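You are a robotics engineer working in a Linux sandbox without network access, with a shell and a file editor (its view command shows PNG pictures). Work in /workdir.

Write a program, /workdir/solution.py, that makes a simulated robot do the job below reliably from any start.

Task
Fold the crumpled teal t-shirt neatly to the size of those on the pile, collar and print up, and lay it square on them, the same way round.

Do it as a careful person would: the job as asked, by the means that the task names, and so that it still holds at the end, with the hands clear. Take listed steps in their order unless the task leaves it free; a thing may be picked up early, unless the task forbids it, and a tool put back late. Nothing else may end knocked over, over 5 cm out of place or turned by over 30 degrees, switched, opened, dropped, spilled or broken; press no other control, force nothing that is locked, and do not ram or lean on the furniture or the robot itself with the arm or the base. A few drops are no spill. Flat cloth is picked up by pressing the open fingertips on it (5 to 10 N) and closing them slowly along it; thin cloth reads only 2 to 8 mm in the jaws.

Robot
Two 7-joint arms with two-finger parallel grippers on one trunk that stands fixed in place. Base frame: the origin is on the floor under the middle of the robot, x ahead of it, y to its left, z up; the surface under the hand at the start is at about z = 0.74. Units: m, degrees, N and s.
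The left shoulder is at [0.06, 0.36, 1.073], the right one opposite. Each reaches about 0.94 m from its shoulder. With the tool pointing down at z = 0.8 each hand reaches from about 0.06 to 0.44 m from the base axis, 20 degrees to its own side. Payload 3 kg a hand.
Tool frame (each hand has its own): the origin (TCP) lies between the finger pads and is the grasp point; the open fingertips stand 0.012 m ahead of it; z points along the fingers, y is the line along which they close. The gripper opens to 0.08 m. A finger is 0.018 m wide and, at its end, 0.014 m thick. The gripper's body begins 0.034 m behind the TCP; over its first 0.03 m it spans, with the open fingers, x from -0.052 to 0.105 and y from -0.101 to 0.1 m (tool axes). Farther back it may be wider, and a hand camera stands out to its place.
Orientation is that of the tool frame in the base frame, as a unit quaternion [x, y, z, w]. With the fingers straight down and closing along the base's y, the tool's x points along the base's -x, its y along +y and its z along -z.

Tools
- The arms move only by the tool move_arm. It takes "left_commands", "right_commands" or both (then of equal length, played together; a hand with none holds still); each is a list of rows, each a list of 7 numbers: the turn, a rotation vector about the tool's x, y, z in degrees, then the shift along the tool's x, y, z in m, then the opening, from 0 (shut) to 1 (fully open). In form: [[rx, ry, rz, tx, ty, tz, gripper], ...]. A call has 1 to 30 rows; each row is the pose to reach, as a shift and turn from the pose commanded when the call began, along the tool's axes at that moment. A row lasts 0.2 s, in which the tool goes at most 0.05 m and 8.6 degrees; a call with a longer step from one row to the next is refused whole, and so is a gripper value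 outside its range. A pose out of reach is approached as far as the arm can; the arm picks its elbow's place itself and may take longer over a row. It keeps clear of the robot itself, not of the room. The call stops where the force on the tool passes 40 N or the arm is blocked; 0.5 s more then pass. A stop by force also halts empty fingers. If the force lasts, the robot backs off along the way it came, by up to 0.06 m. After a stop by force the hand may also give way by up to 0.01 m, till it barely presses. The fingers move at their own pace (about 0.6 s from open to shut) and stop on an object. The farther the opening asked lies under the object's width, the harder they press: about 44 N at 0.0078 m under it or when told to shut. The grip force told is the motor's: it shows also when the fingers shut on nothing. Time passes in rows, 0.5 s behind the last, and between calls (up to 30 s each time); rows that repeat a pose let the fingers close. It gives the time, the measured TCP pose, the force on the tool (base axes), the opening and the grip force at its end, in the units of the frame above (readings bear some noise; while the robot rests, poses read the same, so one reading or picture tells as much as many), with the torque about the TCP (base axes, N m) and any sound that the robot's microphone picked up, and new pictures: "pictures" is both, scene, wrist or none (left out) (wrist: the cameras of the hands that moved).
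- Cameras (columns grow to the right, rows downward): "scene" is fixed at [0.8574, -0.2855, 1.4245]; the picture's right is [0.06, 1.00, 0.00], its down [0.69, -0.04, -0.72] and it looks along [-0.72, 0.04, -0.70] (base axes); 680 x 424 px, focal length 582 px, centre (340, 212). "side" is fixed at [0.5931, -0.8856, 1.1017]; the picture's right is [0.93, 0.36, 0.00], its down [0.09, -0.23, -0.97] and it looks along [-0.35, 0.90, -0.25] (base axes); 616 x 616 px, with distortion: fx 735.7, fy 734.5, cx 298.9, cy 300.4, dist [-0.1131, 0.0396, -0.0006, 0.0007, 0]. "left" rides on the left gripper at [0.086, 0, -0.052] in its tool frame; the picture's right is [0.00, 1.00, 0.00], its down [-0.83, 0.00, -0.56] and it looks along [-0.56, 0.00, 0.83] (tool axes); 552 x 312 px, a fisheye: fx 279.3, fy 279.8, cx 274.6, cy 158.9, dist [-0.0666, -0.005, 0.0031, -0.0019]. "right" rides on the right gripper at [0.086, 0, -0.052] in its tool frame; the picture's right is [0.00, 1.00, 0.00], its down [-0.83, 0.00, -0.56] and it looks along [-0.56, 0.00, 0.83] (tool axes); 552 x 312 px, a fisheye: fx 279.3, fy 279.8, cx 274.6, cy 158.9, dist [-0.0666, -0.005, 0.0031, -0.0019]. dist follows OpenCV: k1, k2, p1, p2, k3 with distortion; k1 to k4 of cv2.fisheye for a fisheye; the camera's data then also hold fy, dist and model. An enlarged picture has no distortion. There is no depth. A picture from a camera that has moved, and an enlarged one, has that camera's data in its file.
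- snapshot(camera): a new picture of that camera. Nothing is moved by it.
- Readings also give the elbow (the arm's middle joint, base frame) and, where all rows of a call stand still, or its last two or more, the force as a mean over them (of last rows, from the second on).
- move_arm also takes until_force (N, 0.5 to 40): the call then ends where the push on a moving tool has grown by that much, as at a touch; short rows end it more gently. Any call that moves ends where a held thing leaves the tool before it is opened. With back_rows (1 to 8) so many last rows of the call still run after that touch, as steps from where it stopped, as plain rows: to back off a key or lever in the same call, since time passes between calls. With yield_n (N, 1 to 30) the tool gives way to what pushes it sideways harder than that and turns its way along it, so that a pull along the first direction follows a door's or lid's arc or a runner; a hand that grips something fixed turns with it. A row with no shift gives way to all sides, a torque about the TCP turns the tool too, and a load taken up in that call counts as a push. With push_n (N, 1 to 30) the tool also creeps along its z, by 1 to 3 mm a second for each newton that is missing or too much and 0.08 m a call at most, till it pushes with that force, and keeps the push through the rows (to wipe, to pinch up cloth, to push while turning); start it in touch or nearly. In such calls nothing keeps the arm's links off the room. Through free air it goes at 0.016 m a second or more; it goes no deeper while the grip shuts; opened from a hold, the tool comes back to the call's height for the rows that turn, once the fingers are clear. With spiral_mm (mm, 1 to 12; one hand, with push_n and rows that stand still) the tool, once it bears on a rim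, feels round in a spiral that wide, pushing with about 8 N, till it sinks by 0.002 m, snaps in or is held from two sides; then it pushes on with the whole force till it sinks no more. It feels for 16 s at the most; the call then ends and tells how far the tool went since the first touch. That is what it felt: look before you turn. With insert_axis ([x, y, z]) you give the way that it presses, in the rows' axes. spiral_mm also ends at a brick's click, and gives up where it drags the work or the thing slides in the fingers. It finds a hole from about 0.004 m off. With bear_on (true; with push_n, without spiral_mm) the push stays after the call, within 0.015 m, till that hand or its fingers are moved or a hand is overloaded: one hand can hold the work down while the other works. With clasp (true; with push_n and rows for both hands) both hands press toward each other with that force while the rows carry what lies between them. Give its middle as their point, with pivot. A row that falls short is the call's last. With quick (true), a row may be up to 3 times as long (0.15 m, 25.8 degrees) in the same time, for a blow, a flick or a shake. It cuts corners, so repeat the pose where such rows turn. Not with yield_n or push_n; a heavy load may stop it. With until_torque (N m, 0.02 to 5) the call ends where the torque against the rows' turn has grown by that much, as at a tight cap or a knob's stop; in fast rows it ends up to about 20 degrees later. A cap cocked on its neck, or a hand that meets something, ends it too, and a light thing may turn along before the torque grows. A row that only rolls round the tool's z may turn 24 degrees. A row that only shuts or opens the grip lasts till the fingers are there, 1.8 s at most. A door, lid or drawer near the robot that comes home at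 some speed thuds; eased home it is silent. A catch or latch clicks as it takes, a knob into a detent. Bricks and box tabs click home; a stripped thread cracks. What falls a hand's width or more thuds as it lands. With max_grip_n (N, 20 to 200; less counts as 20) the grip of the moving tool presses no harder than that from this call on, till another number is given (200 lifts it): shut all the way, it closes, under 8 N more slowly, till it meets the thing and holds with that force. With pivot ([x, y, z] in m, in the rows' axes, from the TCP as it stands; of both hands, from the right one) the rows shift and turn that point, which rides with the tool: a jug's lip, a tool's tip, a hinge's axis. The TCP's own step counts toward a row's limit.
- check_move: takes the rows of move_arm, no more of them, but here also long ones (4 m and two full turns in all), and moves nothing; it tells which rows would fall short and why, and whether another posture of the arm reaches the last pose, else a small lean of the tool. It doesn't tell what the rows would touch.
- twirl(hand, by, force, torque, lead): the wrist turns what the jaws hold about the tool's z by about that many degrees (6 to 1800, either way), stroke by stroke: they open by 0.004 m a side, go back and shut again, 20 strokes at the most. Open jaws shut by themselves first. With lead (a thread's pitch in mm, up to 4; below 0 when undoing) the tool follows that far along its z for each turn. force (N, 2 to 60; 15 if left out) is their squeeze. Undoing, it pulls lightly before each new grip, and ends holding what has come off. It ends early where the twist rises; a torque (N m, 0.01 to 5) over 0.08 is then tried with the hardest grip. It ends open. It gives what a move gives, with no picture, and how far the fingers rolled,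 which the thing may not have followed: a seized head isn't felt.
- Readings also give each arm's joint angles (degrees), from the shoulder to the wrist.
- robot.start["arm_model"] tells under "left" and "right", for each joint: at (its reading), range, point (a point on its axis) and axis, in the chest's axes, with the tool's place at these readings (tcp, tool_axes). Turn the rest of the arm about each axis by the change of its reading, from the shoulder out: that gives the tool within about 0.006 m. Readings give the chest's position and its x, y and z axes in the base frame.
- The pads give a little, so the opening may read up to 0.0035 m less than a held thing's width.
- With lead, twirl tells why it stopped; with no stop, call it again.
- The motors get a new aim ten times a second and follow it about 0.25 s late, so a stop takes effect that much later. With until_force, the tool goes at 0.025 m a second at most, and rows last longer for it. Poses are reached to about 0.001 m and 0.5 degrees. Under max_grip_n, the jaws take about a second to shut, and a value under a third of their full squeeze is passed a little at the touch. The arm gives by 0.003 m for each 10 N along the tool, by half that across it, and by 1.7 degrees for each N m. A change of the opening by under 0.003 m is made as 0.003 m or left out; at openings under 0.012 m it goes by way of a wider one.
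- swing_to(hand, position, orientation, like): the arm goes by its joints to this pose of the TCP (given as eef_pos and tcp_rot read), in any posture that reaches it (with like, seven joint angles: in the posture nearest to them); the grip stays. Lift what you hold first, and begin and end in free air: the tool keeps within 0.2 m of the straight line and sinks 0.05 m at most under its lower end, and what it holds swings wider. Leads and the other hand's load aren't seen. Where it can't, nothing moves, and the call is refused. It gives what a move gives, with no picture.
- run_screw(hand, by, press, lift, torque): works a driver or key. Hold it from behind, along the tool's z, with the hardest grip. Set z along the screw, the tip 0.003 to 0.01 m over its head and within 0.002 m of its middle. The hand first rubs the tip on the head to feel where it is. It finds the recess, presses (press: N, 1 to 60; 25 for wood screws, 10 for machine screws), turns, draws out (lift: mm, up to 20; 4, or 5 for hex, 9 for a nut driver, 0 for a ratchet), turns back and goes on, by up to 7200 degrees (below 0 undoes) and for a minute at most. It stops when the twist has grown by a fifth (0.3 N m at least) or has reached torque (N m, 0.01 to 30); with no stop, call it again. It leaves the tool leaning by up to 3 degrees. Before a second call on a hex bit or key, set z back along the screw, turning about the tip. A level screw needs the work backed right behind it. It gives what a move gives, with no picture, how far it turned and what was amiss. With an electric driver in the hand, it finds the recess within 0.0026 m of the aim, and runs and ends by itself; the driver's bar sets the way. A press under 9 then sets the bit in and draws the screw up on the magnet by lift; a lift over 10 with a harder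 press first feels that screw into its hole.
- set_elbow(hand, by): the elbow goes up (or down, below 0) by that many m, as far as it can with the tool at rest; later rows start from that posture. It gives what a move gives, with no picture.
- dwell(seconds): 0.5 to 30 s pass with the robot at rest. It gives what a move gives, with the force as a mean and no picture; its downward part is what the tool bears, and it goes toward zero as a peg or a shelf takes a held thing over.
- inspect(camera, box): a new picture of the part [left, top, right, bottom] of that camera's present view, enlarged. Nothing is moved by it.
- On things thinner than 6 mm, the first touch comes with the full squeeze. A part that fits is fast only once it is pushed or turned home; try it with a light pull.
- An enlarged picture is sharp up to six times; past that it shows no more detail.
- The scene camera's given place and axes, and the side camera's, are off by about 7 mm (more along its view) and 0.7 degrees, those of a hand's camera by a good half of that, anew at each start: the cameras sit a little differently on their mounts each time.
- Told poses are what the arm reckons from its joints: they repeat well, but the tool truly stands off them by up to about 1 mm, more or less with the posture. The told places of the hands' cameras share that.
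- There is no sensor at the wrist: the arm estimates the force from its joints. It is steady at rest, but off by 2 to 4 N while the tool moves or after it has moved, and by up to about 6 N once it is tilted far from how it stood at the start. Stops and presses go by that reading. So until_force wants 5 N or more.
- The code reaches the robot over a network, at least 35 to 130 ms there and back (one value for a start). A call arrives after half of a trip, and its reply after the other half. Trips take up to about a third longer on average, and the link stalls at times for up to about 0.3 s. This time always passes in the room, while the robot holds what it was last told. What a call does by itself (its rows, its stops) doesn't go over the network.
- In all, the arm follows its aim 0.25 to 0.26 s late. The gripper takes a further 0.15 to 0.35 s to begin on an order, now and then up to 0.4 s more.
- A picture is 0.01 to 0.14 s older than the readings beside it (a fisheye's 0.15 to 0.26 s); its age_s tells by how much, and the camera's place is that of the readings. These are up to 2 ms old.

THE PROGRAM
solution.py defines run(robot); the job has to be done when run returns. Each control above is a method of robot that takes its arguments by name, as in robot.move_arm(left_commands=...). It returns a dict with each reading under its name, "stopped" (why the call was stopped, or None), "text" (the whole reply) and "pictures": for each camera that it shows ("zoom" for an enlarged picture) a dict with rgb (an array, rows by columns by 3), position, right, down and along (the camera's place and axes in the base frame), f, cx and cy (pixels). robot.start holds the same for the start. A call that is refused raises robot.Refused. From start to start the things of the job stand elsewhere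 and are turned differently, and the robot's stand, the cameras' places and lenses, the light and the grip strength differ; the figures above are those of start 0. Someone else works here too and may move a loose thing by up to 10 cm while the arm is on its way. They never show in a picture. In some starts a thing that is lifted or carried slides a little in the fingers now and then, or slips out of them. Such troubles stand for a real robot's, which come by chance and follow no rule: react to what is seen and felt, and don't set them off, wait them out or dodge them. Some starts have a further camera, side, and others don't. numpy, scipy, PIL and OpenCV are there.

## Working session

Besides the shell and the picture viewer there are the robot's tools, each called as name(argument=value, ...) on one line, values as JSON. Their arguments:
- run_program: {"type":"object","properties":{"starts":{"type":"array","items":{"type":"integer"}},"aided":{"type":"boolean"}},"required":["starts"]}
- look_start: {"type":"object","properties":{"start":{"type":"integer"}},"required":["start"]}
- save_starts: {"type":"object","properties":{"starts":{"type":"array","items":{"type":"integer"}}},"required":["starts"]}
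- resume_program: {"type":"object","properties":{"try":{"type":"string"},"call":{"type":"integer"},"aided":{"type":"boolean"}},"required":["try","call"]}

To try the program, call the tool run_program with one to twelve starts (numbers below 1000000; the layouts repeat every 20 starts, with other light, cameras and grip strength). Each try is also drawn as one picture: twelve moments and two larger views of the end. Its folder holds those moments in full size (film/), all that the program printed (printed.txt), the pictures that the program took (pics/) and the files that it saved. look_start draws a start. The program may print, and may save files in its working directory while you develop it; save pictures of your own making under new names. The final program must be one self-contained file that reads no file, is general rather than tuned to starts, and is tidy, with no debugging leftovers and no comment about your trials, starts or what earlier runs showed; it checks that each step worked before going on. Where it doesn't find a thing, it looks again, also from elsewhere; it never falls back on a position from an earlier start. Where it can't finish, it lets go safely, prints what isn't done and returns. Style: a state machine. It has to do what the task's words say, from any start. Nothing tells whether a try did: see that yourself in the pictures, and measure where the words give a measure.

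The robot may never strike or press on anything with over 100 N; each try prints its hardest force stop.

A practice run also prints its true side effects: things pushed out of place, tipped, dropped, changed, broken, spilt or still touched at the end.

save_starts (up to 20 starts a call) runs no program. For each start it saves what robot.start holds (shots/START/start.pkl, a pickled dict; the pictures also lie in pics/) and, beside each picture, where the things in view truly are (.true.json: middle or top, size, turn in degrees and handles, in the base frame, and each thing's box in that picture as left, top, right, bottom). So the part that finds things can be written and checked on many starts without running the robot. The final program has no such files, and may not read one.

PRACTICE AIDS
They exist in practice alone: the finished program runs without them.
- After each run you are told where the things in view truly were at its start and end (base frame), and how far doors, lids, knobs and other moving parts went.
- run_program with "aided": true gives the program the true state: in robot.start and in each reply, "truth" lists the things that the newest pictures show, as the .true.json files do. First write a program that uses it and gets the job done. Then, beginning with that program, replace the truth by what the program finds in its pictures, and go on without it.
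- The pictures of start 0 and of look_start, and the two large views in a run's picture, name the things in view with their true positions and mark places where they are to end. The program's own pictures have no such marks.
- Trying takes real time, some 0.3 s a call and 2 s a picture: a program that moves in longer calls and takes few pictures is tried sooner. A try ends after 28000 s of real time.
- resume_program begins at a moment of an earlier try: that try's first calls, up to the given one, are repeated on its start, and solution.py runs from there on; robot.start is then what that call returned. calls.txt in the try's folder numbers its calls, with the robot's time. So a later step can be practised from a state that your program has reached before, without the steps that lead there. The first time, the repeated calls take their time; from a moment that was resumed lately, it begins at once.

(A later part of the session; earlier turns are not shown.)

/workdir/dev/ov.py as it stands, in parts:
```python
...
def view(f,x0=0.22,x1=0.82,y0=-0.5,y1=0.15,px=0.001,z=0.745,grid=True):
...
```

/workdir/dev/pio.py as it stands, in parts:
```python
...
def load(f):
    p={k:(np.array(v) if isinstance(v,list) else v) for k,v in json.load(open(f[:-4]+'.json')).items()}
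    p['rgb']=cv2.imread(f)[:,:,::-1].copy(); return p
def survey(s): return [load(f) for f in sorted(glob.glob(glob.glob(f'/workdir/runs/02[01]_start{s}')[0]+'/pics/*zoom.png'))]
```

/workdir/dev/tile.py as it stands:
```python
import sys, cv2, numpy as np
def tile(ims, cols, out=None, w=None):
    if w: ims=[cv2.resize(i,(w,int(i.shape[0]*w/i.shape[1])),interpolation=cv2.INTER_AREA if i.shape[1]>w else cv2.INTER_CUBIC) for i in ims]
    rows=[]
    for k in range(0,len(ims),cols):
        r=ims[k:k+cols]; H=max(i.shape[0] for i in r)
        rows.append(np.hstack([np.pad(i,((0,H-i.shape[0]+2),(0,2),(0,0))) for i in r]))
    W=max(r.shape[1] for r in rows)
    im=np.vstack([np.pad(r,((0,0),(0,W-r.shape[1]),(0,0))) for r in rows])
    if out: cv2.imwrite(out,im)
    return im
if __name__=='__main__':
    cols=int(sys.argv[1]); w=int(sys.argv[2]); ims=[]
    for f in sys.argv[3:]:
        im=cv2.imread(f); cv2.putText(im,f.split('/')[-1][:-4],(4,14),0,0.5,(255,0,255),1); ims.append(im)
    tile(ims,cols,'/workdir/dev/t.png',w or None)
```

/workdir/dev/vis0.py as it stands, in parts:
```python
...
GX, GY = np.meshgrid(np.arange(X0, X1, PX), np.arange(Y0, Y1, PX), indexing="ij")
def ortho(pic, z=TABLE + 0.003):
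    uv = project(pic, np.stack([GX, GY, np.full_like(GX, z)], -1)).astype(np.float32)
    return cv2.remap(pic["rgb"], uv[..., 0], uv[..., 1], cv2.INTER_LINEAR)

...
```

View /workdir/dev/t.png

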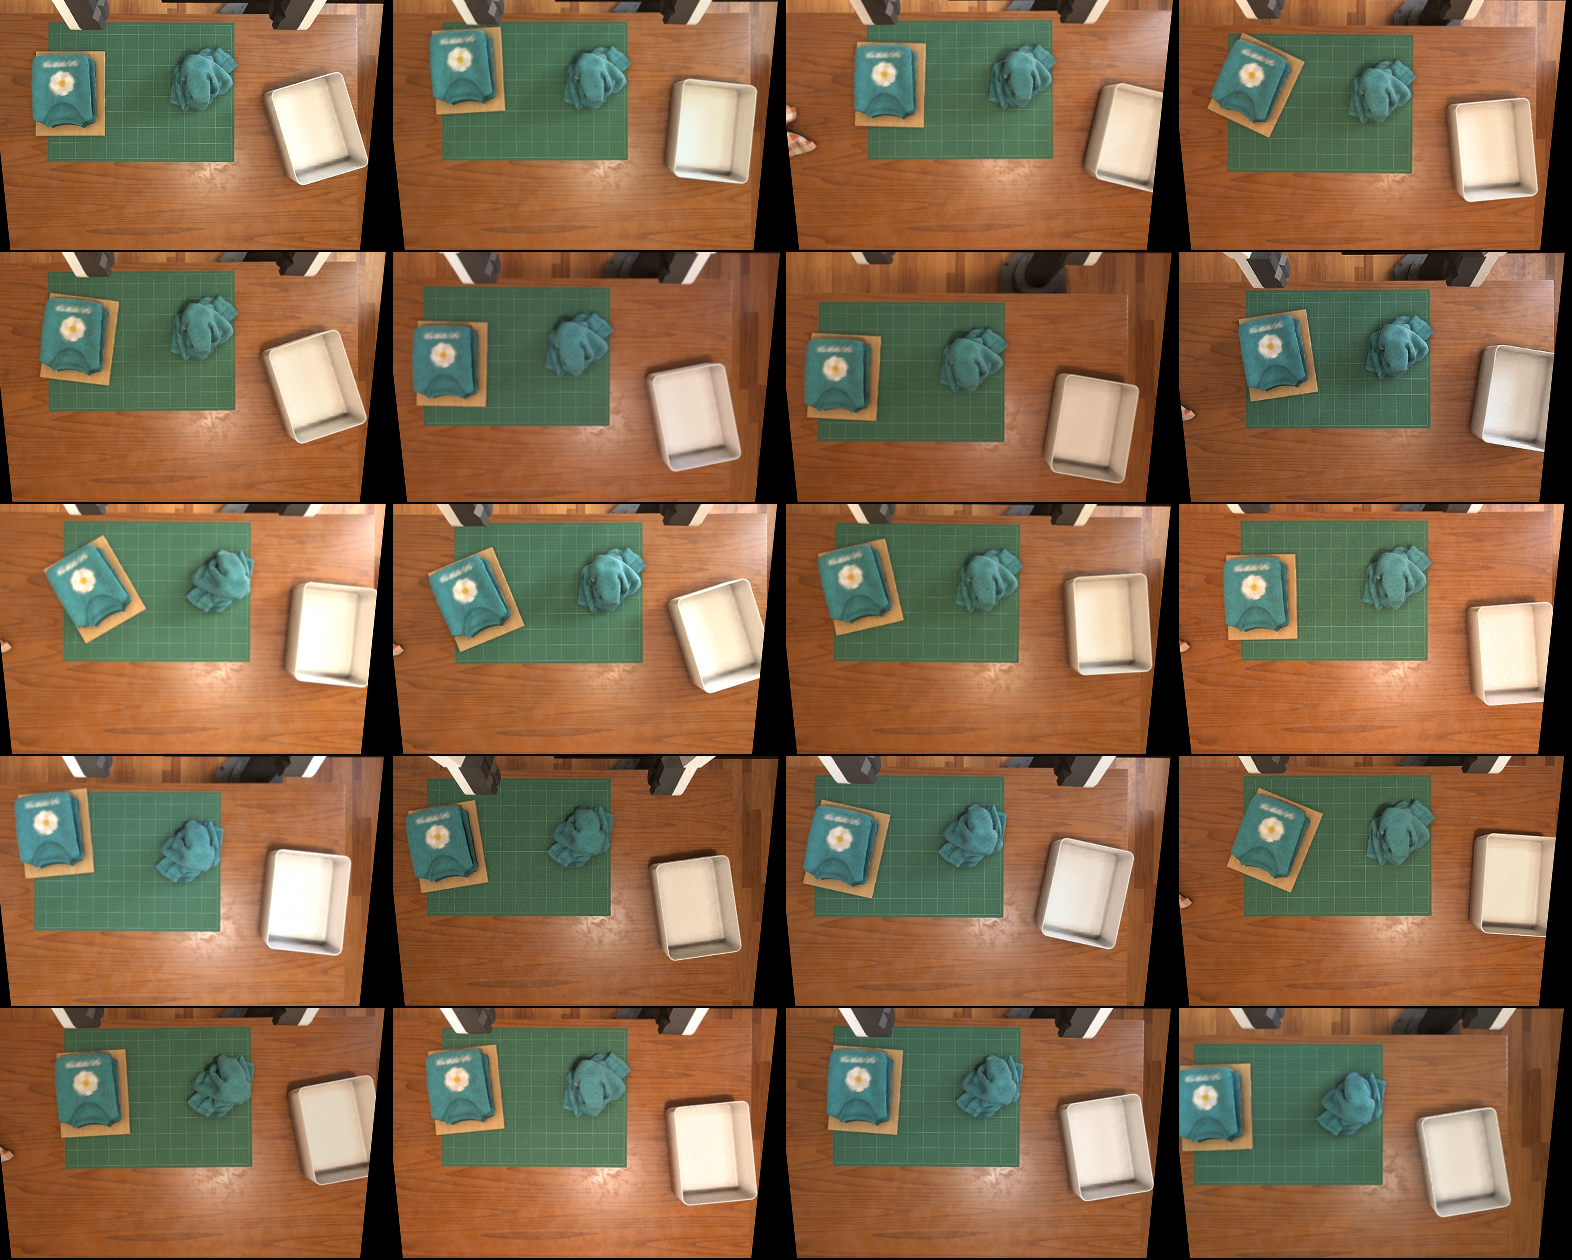

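```bash
cd /workdir; ls shots | tr '\n' ' '; ls shots/1 shots/1/pics; cat shots/1/pics/000_scene.true.json | head -c 1500; cat > dev/mat.py <<'E'
import sys; sys.path.insert(0,'dev')
import numpy as np, cv2, pio
TABLE=0.74
exec(open('dev/vis0.py').read())
for s in range(20):
    o=[]
    for p in pio.survey(s):
        im=cv2.GaussianBlur(ortho(p),(0,0),1).astype(float)
        m=((im[...,1]>1.15*im[...,0])&(im[...,1]>20)).astype(np.uint8)
        m=cv2.morphologyEx(m,cv2.MORPH_CLOSE,np.ones((5,5)))
        far=m[(GX[:,0]>0.68)&(GX[:,0]<0.695)].mean(0)>0.5
        mid=m[:,(GY[0]>-0.58)&(GY[0]<-0.54)].mean(1)>0.5
        o.append([GX[mid,0].min(),GY[0,far].max()])
    o=np.mean(o,0); print(s,np.round(o+[-0.027,0.40],3),end='; ')
E
python3 dev/mat.py; cat runs/020_start3/pics/005_zoom.json
```

```text
0 1 10 11 12 13 14 15 16 17 18 19 2 3 4 5 6 7 8 9 shots/1:
pics
start.pkl

shots/1/pics:
000_left.json
000_left.png
000_left.true.json
000_right.json
000_right.png
000_right.true.json
000_scene.json
000_scene.png
000_scene.true.json
000_side.json
000_side.png
000_side.true.json
{"time_s": 0.0, "things": [{"name": "teal t-shirt", "centre": [0.447, -0.359, 0.772], "corners": [[0.349, -0.315, 0.742], [0.518, -0.458, 0.744], [0.548, -0.41, 0.744], [0.4, -0.242, 0.748]], "top_z": 0.851, "own_corners": [[0.526, -0.354, 0.741], [0.454, -0.363, 0.741], [0.398, -0.261, 0.741], [0.502, -0.436, 0.741]], "lies_open": 0.2, "neck": [0.363, -0.337, 0.745], "box": [306, 322, 469, 424]}, {"name": "washing tub", "centre": [0.61, -0.013, 0.775], "size": [0.285, 0.215, 0.07], "yaw": -6.0, "tilt": 0, "foot_top_z": [0.74, 0.81], "box": [345, 175, 514, 271]}, {"name": "folded t-shirt", "centre": [0.416, -0.768, 0.777], "size": [0.189, 0.229, 0.021], "yaw": -86.0, "tilt": 0, "foot_top_z": [0.767, 0.788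]}, {"name": "folded t-shirt", "centre": [0.428, -0.761, 0.756], "size": [0.189, 0.229, 0.021], "yaw": -88.0, "tilt": 0, "foot_top_z": [0.744, 0.768]}, {"name": "pile board", "centre": [0.421, -0.763, 0.743], "size": [0.22, 0.27, 0.006], "yaw": -87.0, "tilt": 0, "foot_top_z": [0.74, 0.746]}]}0 [0.237 0.145]; 1 [0.24  0.144]; 2 [0.238 0.247]; 3 [0.287 0.141]; 4 [0.238 0.147]; 5 [0.288 0.095]; 6 [0.337 0.091]; 7 [0.289 0.195]; 8 [0.237 0.197]; 9 [0.238 0.197]; 10 [0.238 0.143]; 11 [0.235 0.193]; 12 [0.285 0.095]; 13 [0.241 0.095]; 14 [0.234 0.098]; 15 [0.238 0.199]; 16 [0.239 0.2  ]; 17 [0.239 0.144]; 18 [0.236 0.144]; 19 [0.284 0.045]; {"position": [0.5509, -0.3998, 1.3808], "right": [0.0018, 1.0, -0.0022], "down": [0.9942, -0.0015, 0.1078], "along": [0.1078, -0.0025, -0.9942], "f": 289.3, "cx": 272.3, "cy": 284.4, "age_s": 0.246}
```

```bash
mkdir -p /workdir/src; cd /workdir/src; cat > p1.py <<'E'
"""Fold the crumpled t-shirt like those on the pile and lay it on them.

The job is a state machine (class Job). Every state looks down at the table with the right
hand's camera, checks what the step before it achieved, does one step and names the next state.
Places are in the base frame, in metres; angles are in degrees unless they come from numpy.
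"""
import time, pickle, traceback  #D
import cv2
import numpy as np
from scipy import ndimage, optimize
from scipy.spatial.transform import Rotation as Rot

LOG = open("log.txt", "w")  #D
def log(*a): print(*[np.round(v, 3).tolist() if isinstance(v, (np.ndarray, float)) else v for v in a], file=LOG, flush=True)  #D

TABLE = 0.74
HANDS = ("left", "right")
SHOULDER = {"left": np.array([0.06, 0.36, 1.073]), "right": np.array([0.06, -0.36, 1.073])}
LEFT_PARK = (0.32, 0.42, 1.12)
TOUCH = TABLE + 0.015           # height of the TCP when the fingertips press on flat cloth
HOVER = TABLE + 0.17
HELD = 0.0008                   # jaws that read less than this are empty


class Setback(Exception):
    """A step did not work out; the job lets go, looks again and plans anew."""


# ---------------------------------------------------------------- geometry

def unit(v):
    return np.asarray(v, float) / (np.linalg.norm(v) + 1e-12)


def heading(v):
    return np.degrees(np.arctan2(v[1], v[0]))


def direction(angle):
    return np.array([np.cos(np.radians(angle)), np.sin(np.radians(angle))])


def wrap(angle, period=360):
    return (angle + period / 2) % period - period / 2


def turned(points, angle):
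    c, s = direction(angle)
    return np.asarray(points, float) @ np.array([[c, s], [-s, c]])


def at(xy, z):
    return np.array([xy[0], xy[1], z], float)


def tool(yaw, pitch=0.0, roll=0.0):
    """Fingers down. At yaw 0 they close along y, with the camera on the robot's side;
    pitch leans them away from the camera, roll along the line on which they close."""
    angles = np.stack(np.broadcast_arrays(yaw, -np.asarray(pitch), roll), -1)
    return Rot.from_euler("ZYX", angles, degrees=True) * Rot.from_quat([0, 1, 0, 0])


def azimuth(hand, p):
    return heading(np.asarray(p)[:2] - SHOULDER[hand][:2])


def overreach(hand, p, rot):
    """How far the wrist would be outside its comfortable distance from the shoulder."""
    z = rot.apply([0, 0, 1])
    d = np.asarray(p) - 0.207 * z - SHOULDER[hand]
    along = np.sum(d * z, -1)
    across = np.linalg.norm(d - along[..., None] * z, axis=-1)
    distance = np.hypot(across - 0.088, along)
    return np.maximum(np.maximum(0.26 - distance, distance - 0.685), 0)


def leaning(hand, p, yaw, pitch=0.0, max_roll=6):
    """The tool's orientation at this yaw, leaning no more than it takes to reach p."""
    pitches, rolls = np.meshgrid(np.arange(-30, 17.1), np.arange(-max_roll, max_roll + 0.1))
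    pitches, rolls = pitches.ravel(), rolls.ravel()
    options = tool(yaw, pitches, rolls)
    cost = 3000 * overreach(hand, p, options) + abs(pitches - pitch) + 1.5 * abs(rolls)
    return options[int(np.argmin(cost))]


def reachable(hand, xy, yaw):
    p = at(xy, TOUCH)
    return overreach(hand, p, leaning(hand, p, yaw)) < 0.006


def pair_yaws(left, right):
    """Yaws that close both hands across the line between them, with the cameras outward."""
    angle = wrap(heading(np.asarray(left)[:2] - np.asarray(right)[:2]) - 90)
    return {"left": angle - 90, "right": angle + 90}


# ---------------------------------------------------------------- the arms

class Arms:
    """Moves the hands through waypoints given in the base frame."""

    def __init__(self, robot):
        self.robot = robot
        self.reading = robot.start
        self.pos, self.rot, self.grip = {}, {}, {}
        self.n = 0  #D
        for hand in HANDS:
            self.read_pose(hand)
            self.grip[hand] = min(1.0, self.width(hand) / 0.08)
            if self.reading[hand + "_grasp_force"] > 5: self.grip[hand] = 0.0  #D

    def read_pose(self, hand):
        self.pos[hand] = np.array(self.reading[hand + "_eef_pos"], float)
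        self.rot[hand] = Rot.from_quat(self.reading[hand + "_tcp_rot"])

    def width(self, hand):
        return self.reading[hand + "_width"]

    def force(self, hand):
        return np.array(self.reading[hand + "_force"], float)

    def call(self, name, **arguments):
        t0 = time.time()  #D
        try:
            reply = getattr(self.robot, name)(**arguments)
        except self.robot.Refused as refusal:
            self.n += 1  #D
            raise Setback(f"{name} was refused: {refusal}") from None
        if "right_eef_pos" in reply:
            self.reading = reply
        self.n += 1; L = self.reading  #D
        log(f"   [{self.n}] {name} {time.time()-t0:.0f}s t={L['time_s']} {reply.get('stopped') or ''}", *[f"{h[0]}:{np.round(L[h+'_eef_pos'],3).tolist()} F{np.round(L[h+'_force']).astype(int).tolist()} w{L[h+'_width']*1000:.1f}" for h in HANDS if h + "_commands" in arguments or arguments.get("hand") == h])  #D
        for th in reply.get("truth", []) or []:  #D
            if "own_corners" in th and reply.get("pictures"): log("truth", th["own_corners"], th["neck"], th["lies_open"], th["top_z"])  #D
        return reply

    def rows(self, ways, step, turn):
        """Cuts waypoints (position, orientation, opening; None or left out: unchanged) into rows.
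        Both hands pass their k-th waypoints together."""
        now = {h: (self.pos[h], self.rot[h], self.grip[h]) for h in ways}
        rows = {h: [] for h in ways}
        for k in range(max(map(len, ways.values()))):
            goal, count = {}, 1
            for h, way in ways.items():
                given = (tuple(way[k] if k < len(way) else ()) + (None,) * 3)[:3]
                p, r, g = goal[h] = tuple(old if new is None else new for old, new in zip(now[h], given))
                angle = np.degrees((now[h][1].inv() * r).magnitude())
                count = max(count, int(np.ceil(max(np.linalg.norm(np.subtract(p, now[h][0])) / step, angle / turn))))
            for h in ways:
                (p0, r0, g0), (p, r, g) = now[h], goal[h]
                twist = (r0.inv() * r).as_rotvec()
                for f in np.arange(1, count + 1) / count:
                    rows[h].append((p0 + f * np.subtract(p, p0), r0 * Rot.from_rotvec(f * twist), g0 + f * (g - g0)))
                now[h] = rows[h][-1]
        return rows

    def move(self, ways, step=0.045, turn=8.0, **options):
        """Runs the waypoints; tells whether the hands got to their end."""
        rows = self.rows(ways, step, turn)
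        for first in range(0, len(next(iter(rows.values()))), 30):
            commands = {}
            for h in ways:
                back = self.rot[h].inv()
                commands[h + "_commands"] = [
                    [*(back * r).as_rotvec(degrees=True).tolist(), *back.apply(p - self.pos[h]).tolist(),
                     float(np.clip(g, 0, 1))] for p, r, g in rows[h][first:first + 30]]
            reply = self.call("move_arm", **commands, **options)
            arrived = not reply["stopped"]
            for h in ways:
                self.pos[h], self.rot[h], self.grip[h] = rows[h][first:first + 30][-1]
                if reply["stopped"] or np.linalg.norm(self.pos[h] - reply[h + "_eef_pos"]) > 0.015:
                    log("   off", h, self.pos[h], reply[h + "_joint angles"])  #D
                    self.read_pose(h)
                    arrived = False
            if not arrived:
                return False
        return True

    def carry(self, ways, **options):
        """Like move, for hands that must keep hold of something."""
        arrived = self.move(ways, **options)
        if any(self.width(h) < HELD for h in ways):
            raise Setback("it slipped out of the fingers")
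        if not arrived:
            raise Setback("a hand did not get through")

    def set_opening(self, hands, opening, **options):
        self.move({h: [(None, None, opening)] for h in hands}, **options)

    def swing(self, hand, p, rot, elbow_out=0.0):
        """Goes by the joints to a pose in free air, with the elbow above the arm or out to its side."""
        side = -1 if hand == "left" else 1
        az = azimuth(hand, p)
        wrist = (side * (az - heading(rot.apply([0, 1, 0])) + 90) + 225) % 360 - 225
        like = [side * az - elbow_out, 0.55 * elbow_out, 1.2 * elbow_out, 115, -0.7 * elbow_out, 62,
                wrist + 0.6 * elbow_out]
        self.call("swing_to", hand=hand, position=[float(v) for v in p], orientation=rot.as_quat().tolist(),
                  like=[float(v) for v in like])
        self.read_pose(hand)
        if np.linalg.norm(self.pos[hand] - p) > 0.02:
            raise Setback("the arm did not get to its place")

    def rise(self):
        low = [h for h in HANDS if self.pos[h][2] < HOVER - 0.02]
        if low:
            self.move({h: [(at(self.pos[h], HOVER),)] for h in low})

    def park_left(self):
        self.rise()
        if np.linalg.norm(self.pos["left"] - LEFT_PARK) > 0.03:
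            self.swing("left", np.array(LEFT_PARK), tool(-30))

    def pinch(self, picks, opening, touch=TOUCH, press=7.0, elbow_out=None):
        """Presses the open fingertips on the cloth and closes them. picks: hand -> (xy, orientation)."""
        for hand in sorted(picks, reverse=True):
            xy, rot = picks[hand]
            self.swing(hand, at(xy, HOVER), rot, (elbow_out or {}).get(hand, 0.0))
        down = {h: [(at(xy, touch + 0.07), rot, opening), (at(xy, touch + 0.045),), (at(xy, touch + 0.03),)]
                for h, (xy, rot) in picks.items()}
        if not self.move(down):
            raise Setback("a hand did not get down to the cloth")
        free = {h: self.force(h)[2] for h in picks}
        z = dict.fromkeys(picks, touch + 0.012)
        for _ in range(9):
            self.move({h: [(at(picks[h][0], z[h]),)] for h in picks}, step=0.008)
            missing = {h: press - (self.force(h)[2] - free[h]) for h in picks}
            if all(missing[h] < 2.0 or z[h] <= touch - 0.005 for h in picks):
                break
            for h in picks:
                free_air = missing[h] > press - 2.5 and z[h] > touch + 0.003
                sink = min(0.006, z[h] - touch - 0.002) if free_air else np.clip(missing[h] / 3000, 0, 0.002)
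                z[h] = max(z[h] - sink, touch - 0.005)
        self.set_opening(picks, 0.0)
        if any(self.width(h) < HELD for h in picks):
            raise Setback("the fingers closed on nothing")

E
cat > p2.py <<'E'

# ---------------------------------------------------------------- seeing

PIXEL = 0.002
ORIGIN = np.array([0.15, -1.10])
GRID = np.stack(np.meshgrid(ORIGIN[0] + PIXEL * np.arange(460), ORIGIN[1] + PIXEL * np.arange(700), indexing="ij"), -1)
WIDE, NARROW = [96, 5, 456, 305], [116, 5, 436, 285]


def cell(xy):
    """Row and column of a place in the maps."""
    return (np.asarray(xy, float) - ORIGIN) / PIXEL


def sample(field, xy, order=1):
    rc = np.moveaxis(cell(xy), -1, 0)
    return ndimage.map_coordinates(field, rc.reshape(2, -1), order=order, mode="nearest").reshape(rc.shape[1:])


def disc(radius):
    size = 2 * int(round(radius / PIXEL)) + 1
    return cv2.getStructuringElement(cv2.MORPH_ELLIPSE, (size, size))


def opened(mask, radius):
    return cv2.morphologyEx(mask.astype(np.uint8), cv2.MORPH_OPEN, disc(radius)) > 0


def closed(mask, radius):
    return cv2.morphologyEx(mask.astype(np.uint8), cv2.MORPH_CLOSE, disc(radius)) > 0


def grown(mask, radius):
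    return cv2.dilate(mask.astype(np.uint8), disc(radius)) > 0


def area(mask):
    return np.count_nonzero(mask) * PIXEL ** 2


def blobs(mask, least):
    """The connected parts of at least that area, the largest first."""
    count, labels, stats, _ = cv2.connectedComponentsWithStats(mask.astype(np.uint8))
    order = sorted(range(1, count), key=lambda k: -stats[k, cv2.CC_STAT_AREA])
    return [labels == k for k in order if stats[k, cv2.CC_STAT_AREA] * PIXEL ** 2 >= least]


def outline(mask):
    contours, _ = cv2.findContours(mask.astype(np.uint8), cv2.RETR_EXTERNAL, cv2.CHAIN_APPROX_NONE)
    return ORIGIN + PIXEL * max(contours, key=len)[:, 0, ::-1]


def box_around(mask):
    """Centre, heading of the long side (within 90 degrees of x), length and width of the least box."""
    centre, (a, b), angle = cv2.minAreaRect((1000 * outline(mask)).astype(np.float32))
    return np.array(centre) / 1000, wrap(angle if a > b else angle + 90, 180), max(a, b) / 1000, min(a, b) / 1000


def diameter(points):
    hull = cv2.convexHull(points.astype(np.float32))[:, 0].astype(float)
    distances = np.linalg.norm(hull[:, None] - hull[None], axis=-1)
    i, j = np.unravel_index(distances.argmax(), distances.shape)
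    return hull[i], hull[j]


class Picture:
    """An enlarged picture of the right hand's camera; mount is the camera's shift and turn on the hand."""

    def __init__(self, data, hand_rot):
        self.data = data
        self.told_axes = np.array([data["right"], data["down"], data["along"]], float)
        self.hand = hand_rot

    def camera(self, mount):
        position = np.asarray(self.data["position"]) + self.hand.apply(mount[:3])
        return position, Rot.from_rotvec(self.hand.apply(mount[3:])).apply(self.told_axes)

    def pixels(self, xy, z, mount):
        position, axes = self.camera(mount)
        rays = np.concatenate([xy - position[:2], np.full(xy.shape[:-1] + (1,), z - position[2])], -1) @ axes.T
        return self.data["f"] * rays[..., :2] / np.maximum(rays[..., 2:], 1e-3) + (self.data["cx"], self.data["cy"])

    def places(self, pixels, z, mount):
        position, axes = self.camera(mount)
        rays = np.c_[(pixels - (self.data["cx"], self.data["cy"])) / self.data["f"], np.ones(len(pixels))] @ axes
        return position[:2] + rays[:, :2] * ((z - position[2]) / rays[:, 2:])

    def from_above(self, z, mount):
        """The picture as a map of the plane at height z, and where that plane is in view."""
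        uv = self.pixels(GRID, z, mount).astype(np.float32)
        rgb = cv2.remap(self.data["rgb"], uv[..., 0], uv[..., 1], cv2.INTER_LINEAR)
        position = self.camera(mount)[0]
        rays = np.dstack([GRID - position[:2], np.full(GRID.shape[:2], z - position[2])]) @ self.hand.as_matrix()
        past_fingers = np.arctan2(-rays[..., 0], rays[..., 2]) < np.radians(48.5)
        inside = np.all((uv > 1) & (uv < np.array(self.data["rgb"].shape[1::-1]) - 2), -1)
        return rgb, inside & past_fingers


def texture(rgb):
    grey = np.log(rgb.astype(np.float32).mean(-1) + 8)
    return cv2.GaussianBlur(grey, (0, 0), 1.0) - cv2.GaussianBlur(grey, (0, 0), 8.0)


def calibrate(pictures):
    """The camera's true mount: the one with which the table top looks the same from all sides."""
    mount = np.zeros(6)
    spread = np.array([0.005] * 3 + [np.radians(0.5)] * 3)
    for _ in range(3):
        maps = [p.from_above(TABLE + 0.001, mount) for p in pictures]
        greys = [np.clip(128 + 700 * texture(rgb), 0, 255).astype(np.uint8) for rgb, _ in maps]
        matches = []
        for k in range(1, len(pictures)):
            shared = ~grown(~(maps[0][1] & maps[k][1]), 0.03)
            here = cv2.goodFeaturesToTrack(greys[0], 500, 0.003, 14, mask=shared.astype(np.uint8))
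            if here is None:
                continue
            there, found, _ = cv2.calcOpticalFlowPyrLK(greys[0], greys[k], here, None, winSize=(35, 35), maxLevel=2)
            again, _, _ = cv2.calcOpticalFlowPyrLK(greys[k], greys[0], there, None, winSize=(35, 35), maxLevel=2)
            good = (found[:, 0] > 0) & (np.linalg.norm(again - here, axis=-1)[:, 0] < 0.5)
            matches.append((k, *(pictures[i].pixels(ORIGIN + PIXEL * p[good, 0, ::-1], TABLE + 0.001, mount)
                                 for i, p in ((0, here), (k, there)))))

        def misfit(scaled):
            gaps = [pictures[0].places(a, TABLE + 0.001, scaled * spread)
                    - pictures[k].places(b, TABLE + 0.001, scaled * spread) for k, a, b in matches]
            return np.concatenate([g.ravel() / 0.001 for g in gaps] + [scaled] * 2)

        scaled = mount / spread
        for scale in (4.0, 1.0):
            scaled = optimize.least_squares(misfit, scaled, loss="cauchy", f_scale=scale).x
        mount = scaled * spread
    log("mount", mount[:3] * 1000, np.degrees(mount[3:]), [len(m[1]) for m in matches], float(np.mean(abs(misfit(scaled)) < 1.5)))  #D
    return mount


def channels(rgb):
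    return np.moveaxis(cv2.GaussianBlur(rgb.astype(np.float32), (0, 0), 0.7) + 1, -1, 0)


def greenish(rgb):
    """Where the picture is green or teal, and how blue it is there."""
    r, g, b = channels(rgb)
    return (g > 1.15 * r) & (g > 14), (b - r) / np.maximum(g - r, 1)


def teal_threshold(rgb, seen):
    """The blueness that parts the teal cloth from the green mat."""
    green, blueness = greenish(rgb)
    values = np.clip(blueness[opened(green & seen, 0.006)], -0.3, 1.3)
    threshold = 0.6
    for _ in range(5):
        low, high = values[values < threshold], values[values >= threshold]
        if min(len(low), len(high)) < 500:
            break
        threshold = 0.45 * np.median(low) + 0.55 * np.median(high)
    return threshold


def find_tub(rgb, seen):
    """Box around the pale tub, in a map at the height of its rim."""
    r, g, b = channels(rgb)
    table = np.median((b / r)[seen & (r > 1.25 * g)])
    pale = seen & (b / r > 0.45 * table + 0.42) & (g < 1.12 * r) & (r > 0.62 * np.median(r[seen & (r > 1.25 * g)]))
    for blob in blobs(opened(ndimage.binary_fill_holes(closed(pale, 0.004)), 0.02), 0.02):
        box = box_around(blob)
        if 0.1 < box[3] < 0.32 and box[2] < 0.40 and area(blob) > 0.8 * box[2] * box[3]:
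            return box
    return None

E
cat > /workdir/dev/lib.py <<'E'
import sys, os, json, glob, numpy as np, cv2
sys.path.insert(0,'/workdir/dev')
from tile import tile
_cwd=os.getcwd(); os.chdir('/tmp')
exec(''.join(open(f).read() for f in sorted(glob.glob('/workdir/src/p*.py'))))
os.chdir(_cwd)
def log(*a):
    if VERB: print(*[np.round(v,3).tolist() if isinstance(v,(np.ndarray,float)) else v for v in a])
VERB=True
def loadpic(f):
    p={k:(np.array(v) if isinstance(v,list) else v) for k,v in json.load(open(f[:-4]+'.json')).items()}
    p['rgb']=cv2.imread(f)[:,:,::-1].copy()
    yaw=heading(p['right'])-90
    return Picture(p,tool(yaw,-28))
def zooms(run): return sorted(glob.glob(run+'/pics/*zoom.png'))
def rundir(n,s): return f'/workdir/runs/{n:03d}_start{s}'
def px(xy): return tuple(int(round(v)) for v in cell(xy)[::-1])
def crop(im,x0,x1,y0,y1):
    a,b=cell([x0,y0]).astype(int),cell([x1,y1]).astype(int); return np.ascontiguousarray(im[a[0]:b[0],a[1]:b[1]])
E
cd /workdir; cat > dev/t1.py <<'E'
from lib import *
ims=[]
for s in range(20):
    P=[loadpic(f) for f in zooms(rundir(20 if s<12 else 21,s))][:2][::-1]
    print(s,end=' '); m=calibrate(P)
    rgb,seen=P[0].from_above(0.81,m)
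    t=find_tub(rgb,seen); th=teal_threshold(rgb,seen)
    T=[x for x in json.load(open(f'/workdir/shots/{s}/pics/000_scene.true.json'))['things'] if 'tub' in x['name']]
    log('     ',float(th),*(t or ()),T and (T[0]['centre'],T[0]['yaw']))
E
time python3 dev/t1.py
```

```text
0 mount [-3.528, 1.472, 2.255] [0.103, -0.412, 0.093] [303] 0.958
      0.593 ([0.595, -0.02, 0.775], 17.0)
1 mount [-2.409, 1.131, 3.622] [-0.034, -0.136, -0.032] [302] 0.932
      0.557 [0.605, -0.028] -5.711 0.292 0.238 ([0.61, -0.013, 0.775], -6.0)
2 mount [-0.705, 2.719, 1.656] [0.009, -0.193, -0.017] [329] 0.967
      0.543 [0.619, 0.037] -12.804 0.29 0.202 ([0.636, 0.079, 0.775], -14.0)
3 mount [0.918, -3.113, 2.988] [-0.145, 0.164, -0.085] [314] 0.975
      0.45 [0.666, -0.036] 5.492 0.291 0.233 ([0.667, -0.022, 0.775], 6.0)
4 mount [-2.269, 4.676, 0.661] [0.242, 0.246, 0.113] [316] 0.978
      0.442 [0.621, -0.036] 18.435 0.294 0.231 ([0.626, -0.029, 0.775], 18.0)
5 mount [-4.782, 0.028, -0.008] [0.725, 0.388, 0.082] [298] 0.977
      0.6 [0.705, -0.064] 11.427 0.295 0.229 []
6 mount [0.0, 0.0, 0.0] [-0.0, 0.0, -0.0] [327] 0.021
      0.422 [0.74, -0.062] -9.462 0.289 0.235 ([0.744, -0.051, 0.775], -9.0)
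7 mount [-5.696, -0.147, 0.754] [-0.403, -0.137, -0.149] [323] 0.964
      0.707 [0.643, 0.009] -6.52 0.291 0.208 ([0.652, 0.052, 0.775], -9.0)
8 mount [0.073, 3.26, 7.189] [0.419, 0.184, 0.127] [299] 0.966
      0.559 [0.61, 0.009] -5.44 0.296 0.237 ([0.613, 0.027, 0.775], -6.0)
9 mount [-2.798, -0.535, 1.227] [0.163, 0.335, 0.071] [309] 0.97
      0.592 ([0.616, 0.018, 0.775], 17.0)
10 mount [0.0, -0.0, 0.0] [0.0, 0.0, 0.0] [320] 0.028
      0.431 ([0.579, 0.005, 0.775], 4.0)
11 mount [0.369, -4.516, 6.283] [-0.093, 0.28, -0.096] [314] 0.939
      0.392 [0.669, 0.022] 4.399 0.287 0.231 ([0.674, 0.038, 0.775], 4.0)
12 mount [0.803, 2.607, 2.662] [-0.241, -0.395, -0.088] [299] 0.97
      0.743 [0.65, -0.068] -6.054 0.292 0.235 ([0.651, -0.058, 0.775], -6.0)
13 mount [-7.139, -4.033, 1.071] [-0.105, 0.115, -0.027] [296] 0.949
      0.516 [0.665, -0.068] 8.297 0.284 0.226 ([0.668, -0.054, 0.775], 8.0)
14 mount [-7.995, -1.998, 1.608] [0.453, 0.204, 0.09] [301] 0.938
      0.719 ([0.622, -0.07, 0.775], -12.0)
15 mount [-0.461, 3.516, 1.727] [-0.117, 0.1, -0.052] [308] 0.975
      0.443 [0.605, 0.011] -3.731 0.29 0.222 ([0.606, 0.033, 0.775], -4.0)
16 mount [-0.817, 0.119, 1.337] [-0.162, 0.046, -0.081] [319] 0.985
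      0.408 [0.587, 0.034] 10.923 0.29 0.239 ([0.591, 0.04, 0.775], 10.0)
17 mount [-2.583, -2.888, 1.802] [-0.209, 0.141, -0.064] [332] 0.979
      0.499 [0.651, -0.023] 5.711 0.287 0.232 ([0.65, -0.012, 0.775], 6.0)
18 mount [-4.8, 1.355, 1.345] [0.232, 0.48, 0.103] [320] 0.98
      0.732 [0.636, -0.016] 9.462 0.289 0.236 ([0.634, -0.004, 0.775], 10.0)
19 mount [-3.029, 3.125, 0.732] [0.074, -0.162, 0.056] [312] 0.94
      0.752 ([0.672, -0.119, 0.775], 9.0)
real	0m10.630s
user	0m8.799s
sys	0m1.325s
```

```bash
cd /workdir; python3 - <<'E'
import re
s=open('src/p2.py').read()
s=s.replace('''        for scale in (4.0, 1.0):
            scaled = optimize.least_squares(misfit, scaled, loss="cauchy", f_scale=scale).x''','''        for loss in ("soft_l1", "cauchy"):
            scaled = optimize.least_squares(misfit, scaled, loss=loss).x''')
open('src/p2.py','w').write(s)
E
cat > dev/t2.py <<'E'
from lib import *
ims=[]
for s in (0,9,10,14,19,5,7,13,8,16):
    P=[loadpic(f) for f in zooms(rundir(20 if s<12 else 21,s))][:2][::-1]
    rgb,seen=P[0].from_above(0.81,np.zeros(6))
    r,g,b=channels(rgb); w=seen&(r>1.25*g)
    print(s,np.median((b/r)[w]).round(2),np.median(r[w]).round(),[ (sample(b/r,np.array([[0.64,-0.03]]))).round(2), sample(g/r,np.array([[0.64,-0.03]])).round(2), sample(r,np.array([[0.64,-0.03]])).round()])
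    a=crop(rgb[:,:,::-1],0.35,0.95,-0.45,0.2); v=crop(np.clip(b/r*255,0,255).astype(np.uint8),0.35,0.95,-0.45,0.2)
    ims.append(np.vstack([a,cv2.cvtColor(v,cv2.COLOR_GRAY2BGR)]))
tile(ims,5,'dev/t.png',280)
E
python3 dev/t2.py
```

```text
0 0.34 160.0 [array([0.85], dtype=float32), array([0.95], dtype=float32), array([256.], dtype=float32)]
9 0.34 168.0 [array([0.93], dtype=float32), array([1.], dtype=float32), array([256.], dtype=float32)]
10 0.3 155.0 [array([0.8], dtype=float32), array([0.92], dtype=float32), array([250.], dtype=float32)]
14 0.37 153.0 [array([0.85], dtype=float32), array([0.92], dtype=float32), array([223.], dtype=float32)]
19 0.38 143.0 [array([0.84], dtype=float32), array([0.93], dtype=float32), array([199.], dtype=float32)]
5 0.35 151.0 [array([0.79], dtype=float32), array([0.88], dtype=float32), array([225.], dtype=float32)]
7 0.35 143.0 [array([0.96], dtype=float32), array([0.98], dtype=float32), array([237.], dtype=float32)]
13 0.31 138.0 [array([0.78], dtype=float32), array([0.9], dtype=float32), array([232.], dtype=float32)]
8 0.34 189.0 [array([1.], dtype=float32), array([1.], dtype=float32), array([256.], dtype=float32)]
16 0.3 151.0 [array([0.86], dtype=float32), array([0.94], dtype=float32), array([228.], dtype=float32)]
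```

View /workdir/dev/t.png

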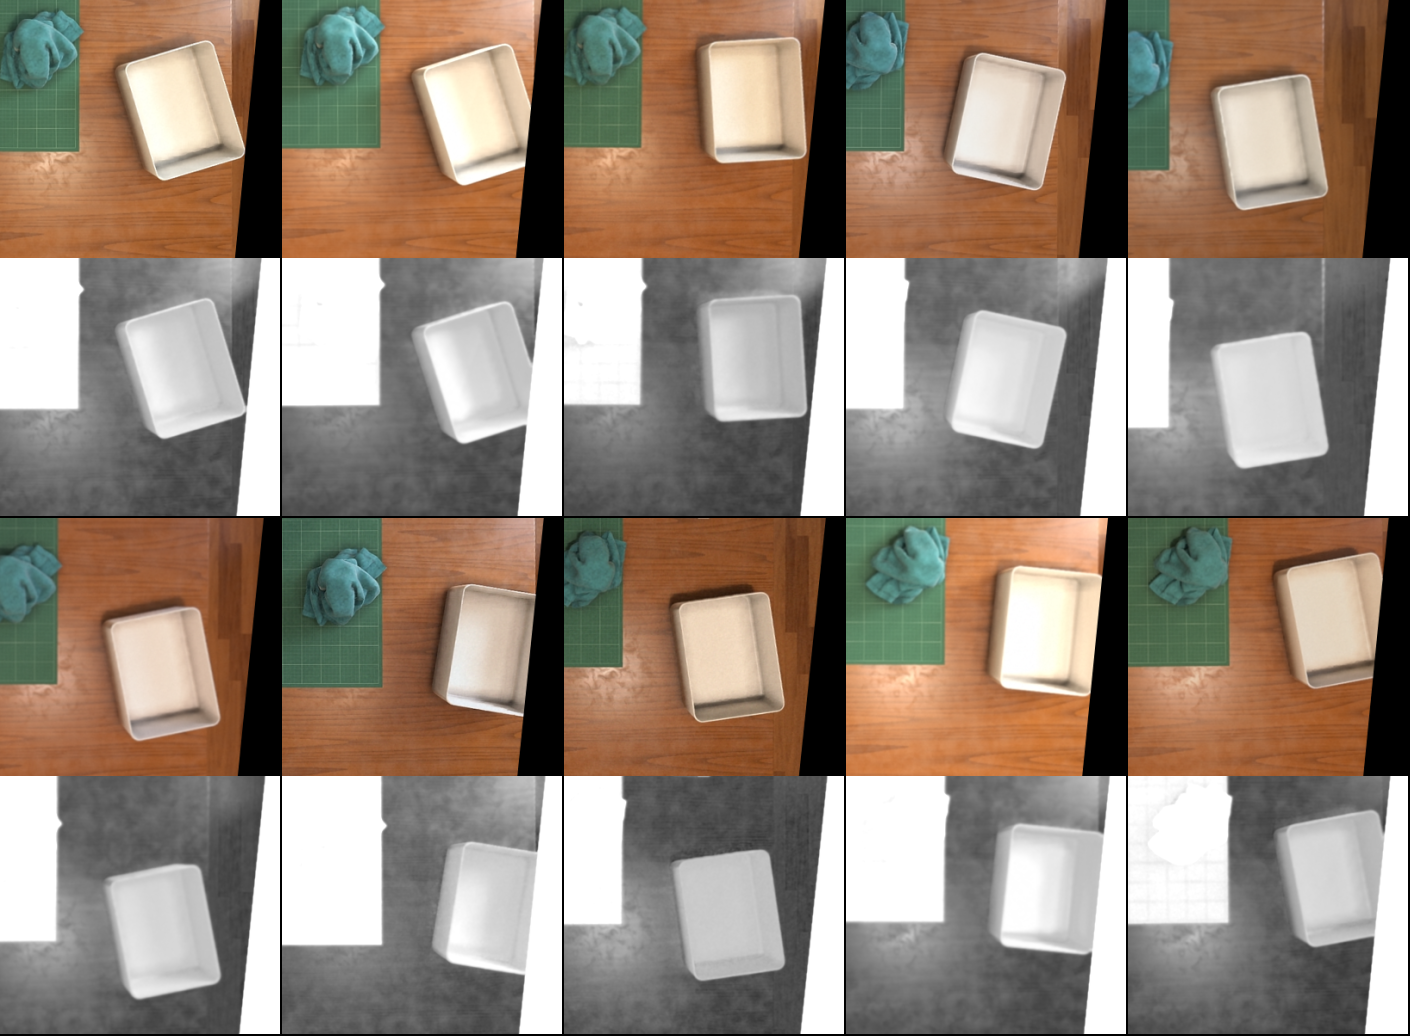

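```bash
cd /workdir; python3 - <<'E'
s=open('src/p2.py').read()
i=s.index('def find_tub')
s=s[:i]+'''def find_tub(rgb, seen):
    """Box around the pale tub, in a map at the height of its rim. Glare on the wood is pale too,
    but only the tub has a sharp outline all round."""
    r, g, b = channels(rgb)
    paleness = np.where(g < 1.1 * r, b / r, 0)
    slope = ndimage.maximum_filter(ndimage.gaussian_gradient_magnitude(paleness, 1.0), 5)
    best, sharpest = None, 0.02
    for threshold in np.arange(0.5, 0.86, 0.04):
        pale = ndimage.binary_fill_holes(opened(seen & (paleness > threshold), 0.002))
        for blob in blobs(opened(pale, 0.02), 0.025):
            box = box_around(blob)
            if 0.14 < box[3] < 0.30 and box[2] < 0.38 and area(blob) > 0.85 * box[2] * box[3]:
                sharpness = np.percentile(sample(slope, outline(blob)), 30) + 0.01 * area(blob) / (box[2] * box[3])
                if sharpness > sharpest:
                    best, sharpest = box, sharpness
    return best


class View:
    """What a picture shows of the table."""

    def __init__(self, picture, mount, threshold):
        self.picture, self.mount, self.threshold = picture, mount, threshold

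    def cloth(self, z):
        """The map at height z, and the pieces of teal cloth in it, print included."""
        rgb, seen = self.picture.from_above(z, self.mount)
        green, blueness = greenish(rgb)
        teal = opened(seen & green & (blueness > self.threshold), 0.002)
        return rgb, seen, blobs(ndimage.binary_fill_holes(closed(teal, 0.002)), 0.008)

    def tub(self):
        return find_tub(*self.picture.from_above(TUB_RIM, self.mount))

'''
s=s.replace('WIDE, NARROW =','TUB_RIM = TABLE + 0.07\nPILE_TOP = TABLE + 0.046\nWIDE, NARROW =')
open('src/p2.py','w').write(s)
E
python3 dev/t1.py | cut -c1-110 | paste - - | sed 's/mount.*\] \([01]\.[0-9]*\)\t/\1/'
cat > src/p9.py <<'E'

# ---------------------------------------------------------------- the job

CENTRE_Y = -0.165
WORK = np.array([0.50, CENTRE_Y])


class Job:
    def __init__(self, robot):
        self.arms = Arms(robot)
        self.mount = np.zeros(6)
        self.threshold = 0.6
        self.tub_home = self.tub_grasp = self.tub_path = None
        self.pile = None
        self.streaks = 0

    # -------- looking

    def picture(self, xy, z, yaw=None, box=WIDE):
        arms = self.arms
        arms.park_left()
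        rot = tool(azimuth("right", xy) + 165 if yaw is None else yaw, -28)
        arms.swing("right", at(xy, z) - rot.apply([0.086, 0, -0.052]), rot)
        arms.call("dwell", seconds=0.5)
        return Picture(arms.call("inspect", camera="right", box=box)["pictures"]["zoom"], arms.rot["right"])

    def view(self, xy, z, yaw=None, box=WIDE):
        return View(self.picture(xy, z, yaw, box), self.mount, self.threshold)

    def see_shirt(self, z=TABLE + 0.006):
        """The map and the mask of the shirt, looked for from several places if need be."""
        for xy, box in ((WORK - (0.03, 0), NARROW), ((0.45, -0.30), WIDE), ((0.42, -0.05), WIDE)):
            rgb, seen, pieces = self.view(xy, 1.37, 180, box).cloth(z)
            pieces = [p for p in pieces if not sample(p, self.pile[0], 0)]
            if pieces and (box is WIDE or area(grown(pieces[0], 0.004) & ~seen) < 0.0001):
                return rgb, pieces[0]
        raise Setback("the shirt is not in sight")

    # -------- states

    def survey(self):
        pictures = [self.picture((0.55, -0.40), 1.38)]
        self.threshold = teal_threshold(*pictures[0].from_above(TABLE, self.mount))
        pictures.append(self.picture((0.50, -0.45), 1.24, 0))
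        pictures.append(self.picture((0.56, -0.08), 1.30))
        self.mount = calibrate(pictures)
        _, _, pieces = View(pictures[0], self.mount, self.threshold).cloth(PILE_TOP)
        self.pile = min((box_around(p) for p in pieces), key=lambda b: b[0][1])
        self.tub_home = View(pictures[2], self.mount, self.threshold).tub()
        log("pile", *self.pile, "tub", *self.tub_home)  #D
        return self.park_tub

    def park_tub(self):
        arms = self.arms
        self.tub_home = centre, angle, length, width = self.view(self.tub_home[0] - (0.03, 0), 1.25).tub()
        log("tub", *self.tub_home)  #D
        wall = centre + turned([0, -width / 2 + 0.004], angle)
        self.grasp_tub(wall, angle)
        x = max(0.775, self.pile[0][0] + 0.21)
        self.tub_path = [(wall, angle), ((0.765, min(wall[1] - 0.03, -0.16)), -20), ((0.785, -0.30), -60),
                         ((x, -0.45), -85), ((x, -0.62), -90)]
        self.slide_tub(self.tub_path[1:])
        return self.assess

    def grasp_tub(self, xy, angle):
        arms = self.arms
        arms.swing("right", at(xy, HOVER), leaning("right", at(xy, TUB_RIM - 0.017), angle))
        arms.move({"right": [(at(xy, TUB_RIM + 0.03), None, 0.8)]})
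        if not arms.move({"right": [(at(xy, TUB_RIM - 0.017),)]}, until_force=8):
            raise Setback("the fingers did not get over the tub's wall")
        arms.set_opening(["right"], 0.0, max_grip_n=40)
        if arms.width("right") < HELD:
            raise Setback("the fingers missed the tub's wall")

    def slide_tub(self, path):
        arms = self.arms
        arms.carry({"right": [(at(xy, TUB_RIM - 0.016), tool(angle)) for xy, angle in path]}, step=0.03, turn=6)
        arms.set_opening(["right"], 0.6, max_grip_n=200)

    def assess(self):
        rgb, mask = self.see_shirt()
        a, b = diameter(outline(mask))
        length = np.linalg.norm(a - b)
        log("assess", area(mask), length, a, b)  #D
        if area(mask) > 0.068 and self.streaks > 5: return None  #D
        if self.streaks > 8: return None  #D
        if length > 0.445 and self.streaks:
            self.ends = (a, b) if a[1] > b[1] else (b, a)
            return self.spread
        centre = GRID[mask].mean(0)
        ends = sorted((a, b), key=lambda p: -p[1] if self.streaks else -np.linalg.norm(p - centre))
        self.end = self.tip(mask, ends[0])
        return self.streak

    @staticmethod
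    def tip(mask, point, inset=0.018):
        """A place to pinch near the point of a tip, and the heading of that tip."""
        near = GRID[mask & (np.linalg.norm(GRID - point, axis=-1) < 0.05)]
        out = unit(point - near.mean(0))
        return point - inset * out, heading(out)

    def streak(self):
        arms = self.arms
        xy, out = self.end
        self.streaks += 1
        yaw = azimuth("right", xy) + 45 + wrap(out - azimuth("right", xy) - 45, 180)
        arms.pinch({"right": (xy, leaning("right", at(xy, TOUCH), yaw))}, 0.75, touch=TOUCH + 0.004)
        arms.carry({"right": [(at(xy, TABLE + 0.12),), (at((xy + (0.36, 0.07)) / 2, 1.10), tool(90)),
                              (np.array([0.36, 0.07, 1.28]), tool(118))]})
        arms.call("dwell", seconds=0.5)
        arms.carry({"right": [(np.array([0.62, -0.42, TOUCH + 0.012]),)]})
        arms.set_opening(["right"], 0.6)
        return self.assess

    def spread(self):
        arms = self.arms
        a, b = self.ends
        u = unit(a - b)
        points = {"left": a - 0.018 * u, "right": b + 0.018 * u}
        span = np.linalg.norm(points["left"] - points["right"])
        yaws = pair_yaws(a, b)
        arms.pinch({h: (points[h], leaning(h, at(points[h], TOUCH), yaws[h])) for h in HANDS}, 0.75)
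        side = {"left": 1, "right": -1}
        def both(x, z, s): return {h: [(p := np.array([x, -0.19 + side[h] * s / 2, z]), leaning(h, p, -90 * side[h], 0, 20))] for h in HANDS}
        arms.carry({h: [(at(points[h], TABLE + 0.10),)] + both(0.36, 1.15, span - 0.03)[h] for h in HANDS})
        arms.move(both(0.36, 1.15, span + 0.06), until_force=6, step=0.01)
        span = arms.pos["left"][1] - arms.pos["right"][1]
        log("span", np.linalg.norm(points["left"] - points["right"]), span)  #D
        span -= 0.02
        arms.carry({h: both(0.36, 1.15, span)[h] + both(0.34, 1.03, span)[h] + both(0.66, TOUCH + 0.012, span)[h] for h in HANDS})
        arms.set_opening(HANDS, 0.5)
        self.streaks = 100
        return self.assess

    def run(self):
        state = self.survey
        while state:
            log("==", state.__name__)  #D
            try:
                state = state()
            except Setback as setback:
                print(setback); log("SETBACK", str(setback))
                return


def run(robot):
    try:  #D
        Job(robot).run()
    except Exception:  #D
        log(traceback.format_exc()); print("CRASH", traceback.format_exc()[-200:])  #D
E
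cat src/p*.py > solution.py; python3 -c "import ast;ast.parse(open('solution.py').read())"
```

```text
0 0.994      0.6 ([0.595, -0.02, 0.775], 17.0)
1 0.031      0.557 [0.611, -0.015] -5.711 0.287 0.219 ([0.61, -0.013, 0.775], -6.0)
2 0.967      0.543 [0.619, 0.037] -13.134 0.292 0.204 ([0.636, 0.079, 0.775], -14.0)
3 0.973      0.45 [0.667, -0.029] 5.599 0.286 0.215 ([0.667, -0.022, 0.775], 6.0)
4 0.981      0.442 [0.621, -0.036] 18.435 0.295 0.233 ([0.626, -0.029, 0.775], 18.0)
5 0.977      0.6 [0.705, -0.065] 11.441 0.297 0.232 []
6 0.021      0.422 [0.741, -0.059] -9.462 0.288 0.228 ([0.744, -0.051, 0.775], -9.0)
7 0.962      0.707 [0.643, 0.008] -6.911 0.29 0.21 ([0.652, 0.052, 0.775], -9.0)
8 0.964      0.559 [0.614, 0.02] -5.44 0.286 0.212 ([0.613, 0.027, 0.775], -6.0)
9 0.97      0.592 [0.613, 0.018] 17.65 0.293 0.221 ([0.616, 0.018, 0.775], 17.0)
10 0.028      0.431 [0.578, -0.003] 3.434 0.288 0.215 ([0.579, 0.005, 0.775], 4.0)
11 0.938      0.392 [0.668, 0.028] 4.236 0.285 0.219 ([0.674, 0.038, 0.775], 4.0)
12 0.97      0.743 [0.651, -0.065] -6.203 0.289 0.227 ([0.651, -0.058, 0.775], -6.0)
13 0.949      0.516 [0.665, -0.067] 8.246 0.282 0.223 ([0.668, -0.054, 0.775], 8.0)
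14 0.938      0.719 [0.624, -0.072] -12.011 0.288 0.225 ([0.622, -0.07, 0.775], -12.0)
15 0.971      0.443 [0.605, 0.009] -3.814 0.291 0.225 ([0.606, 0.033, 0.775], -4.0)
16 0.985      0.408 [0.587, 0.033] 11.31 0.293 0.244 ([0.591, 0.04, 0.775], 10.0)
17 0.98      0.499 [0.65, -0.018] 5.44 0.285 0.22 ([0.65, -0.012, 0.775], 6.0)
18 0.98      0.732 [0.636, -0.015] 9.462 0.288 0.232 ([0.634, -0.004, 0.775], 10.0)
19 0.94      0.752 [0.673, -0.124] 9.293 0.293 0.23 ([0.672, -0.119, 0.775], 9.0)
```

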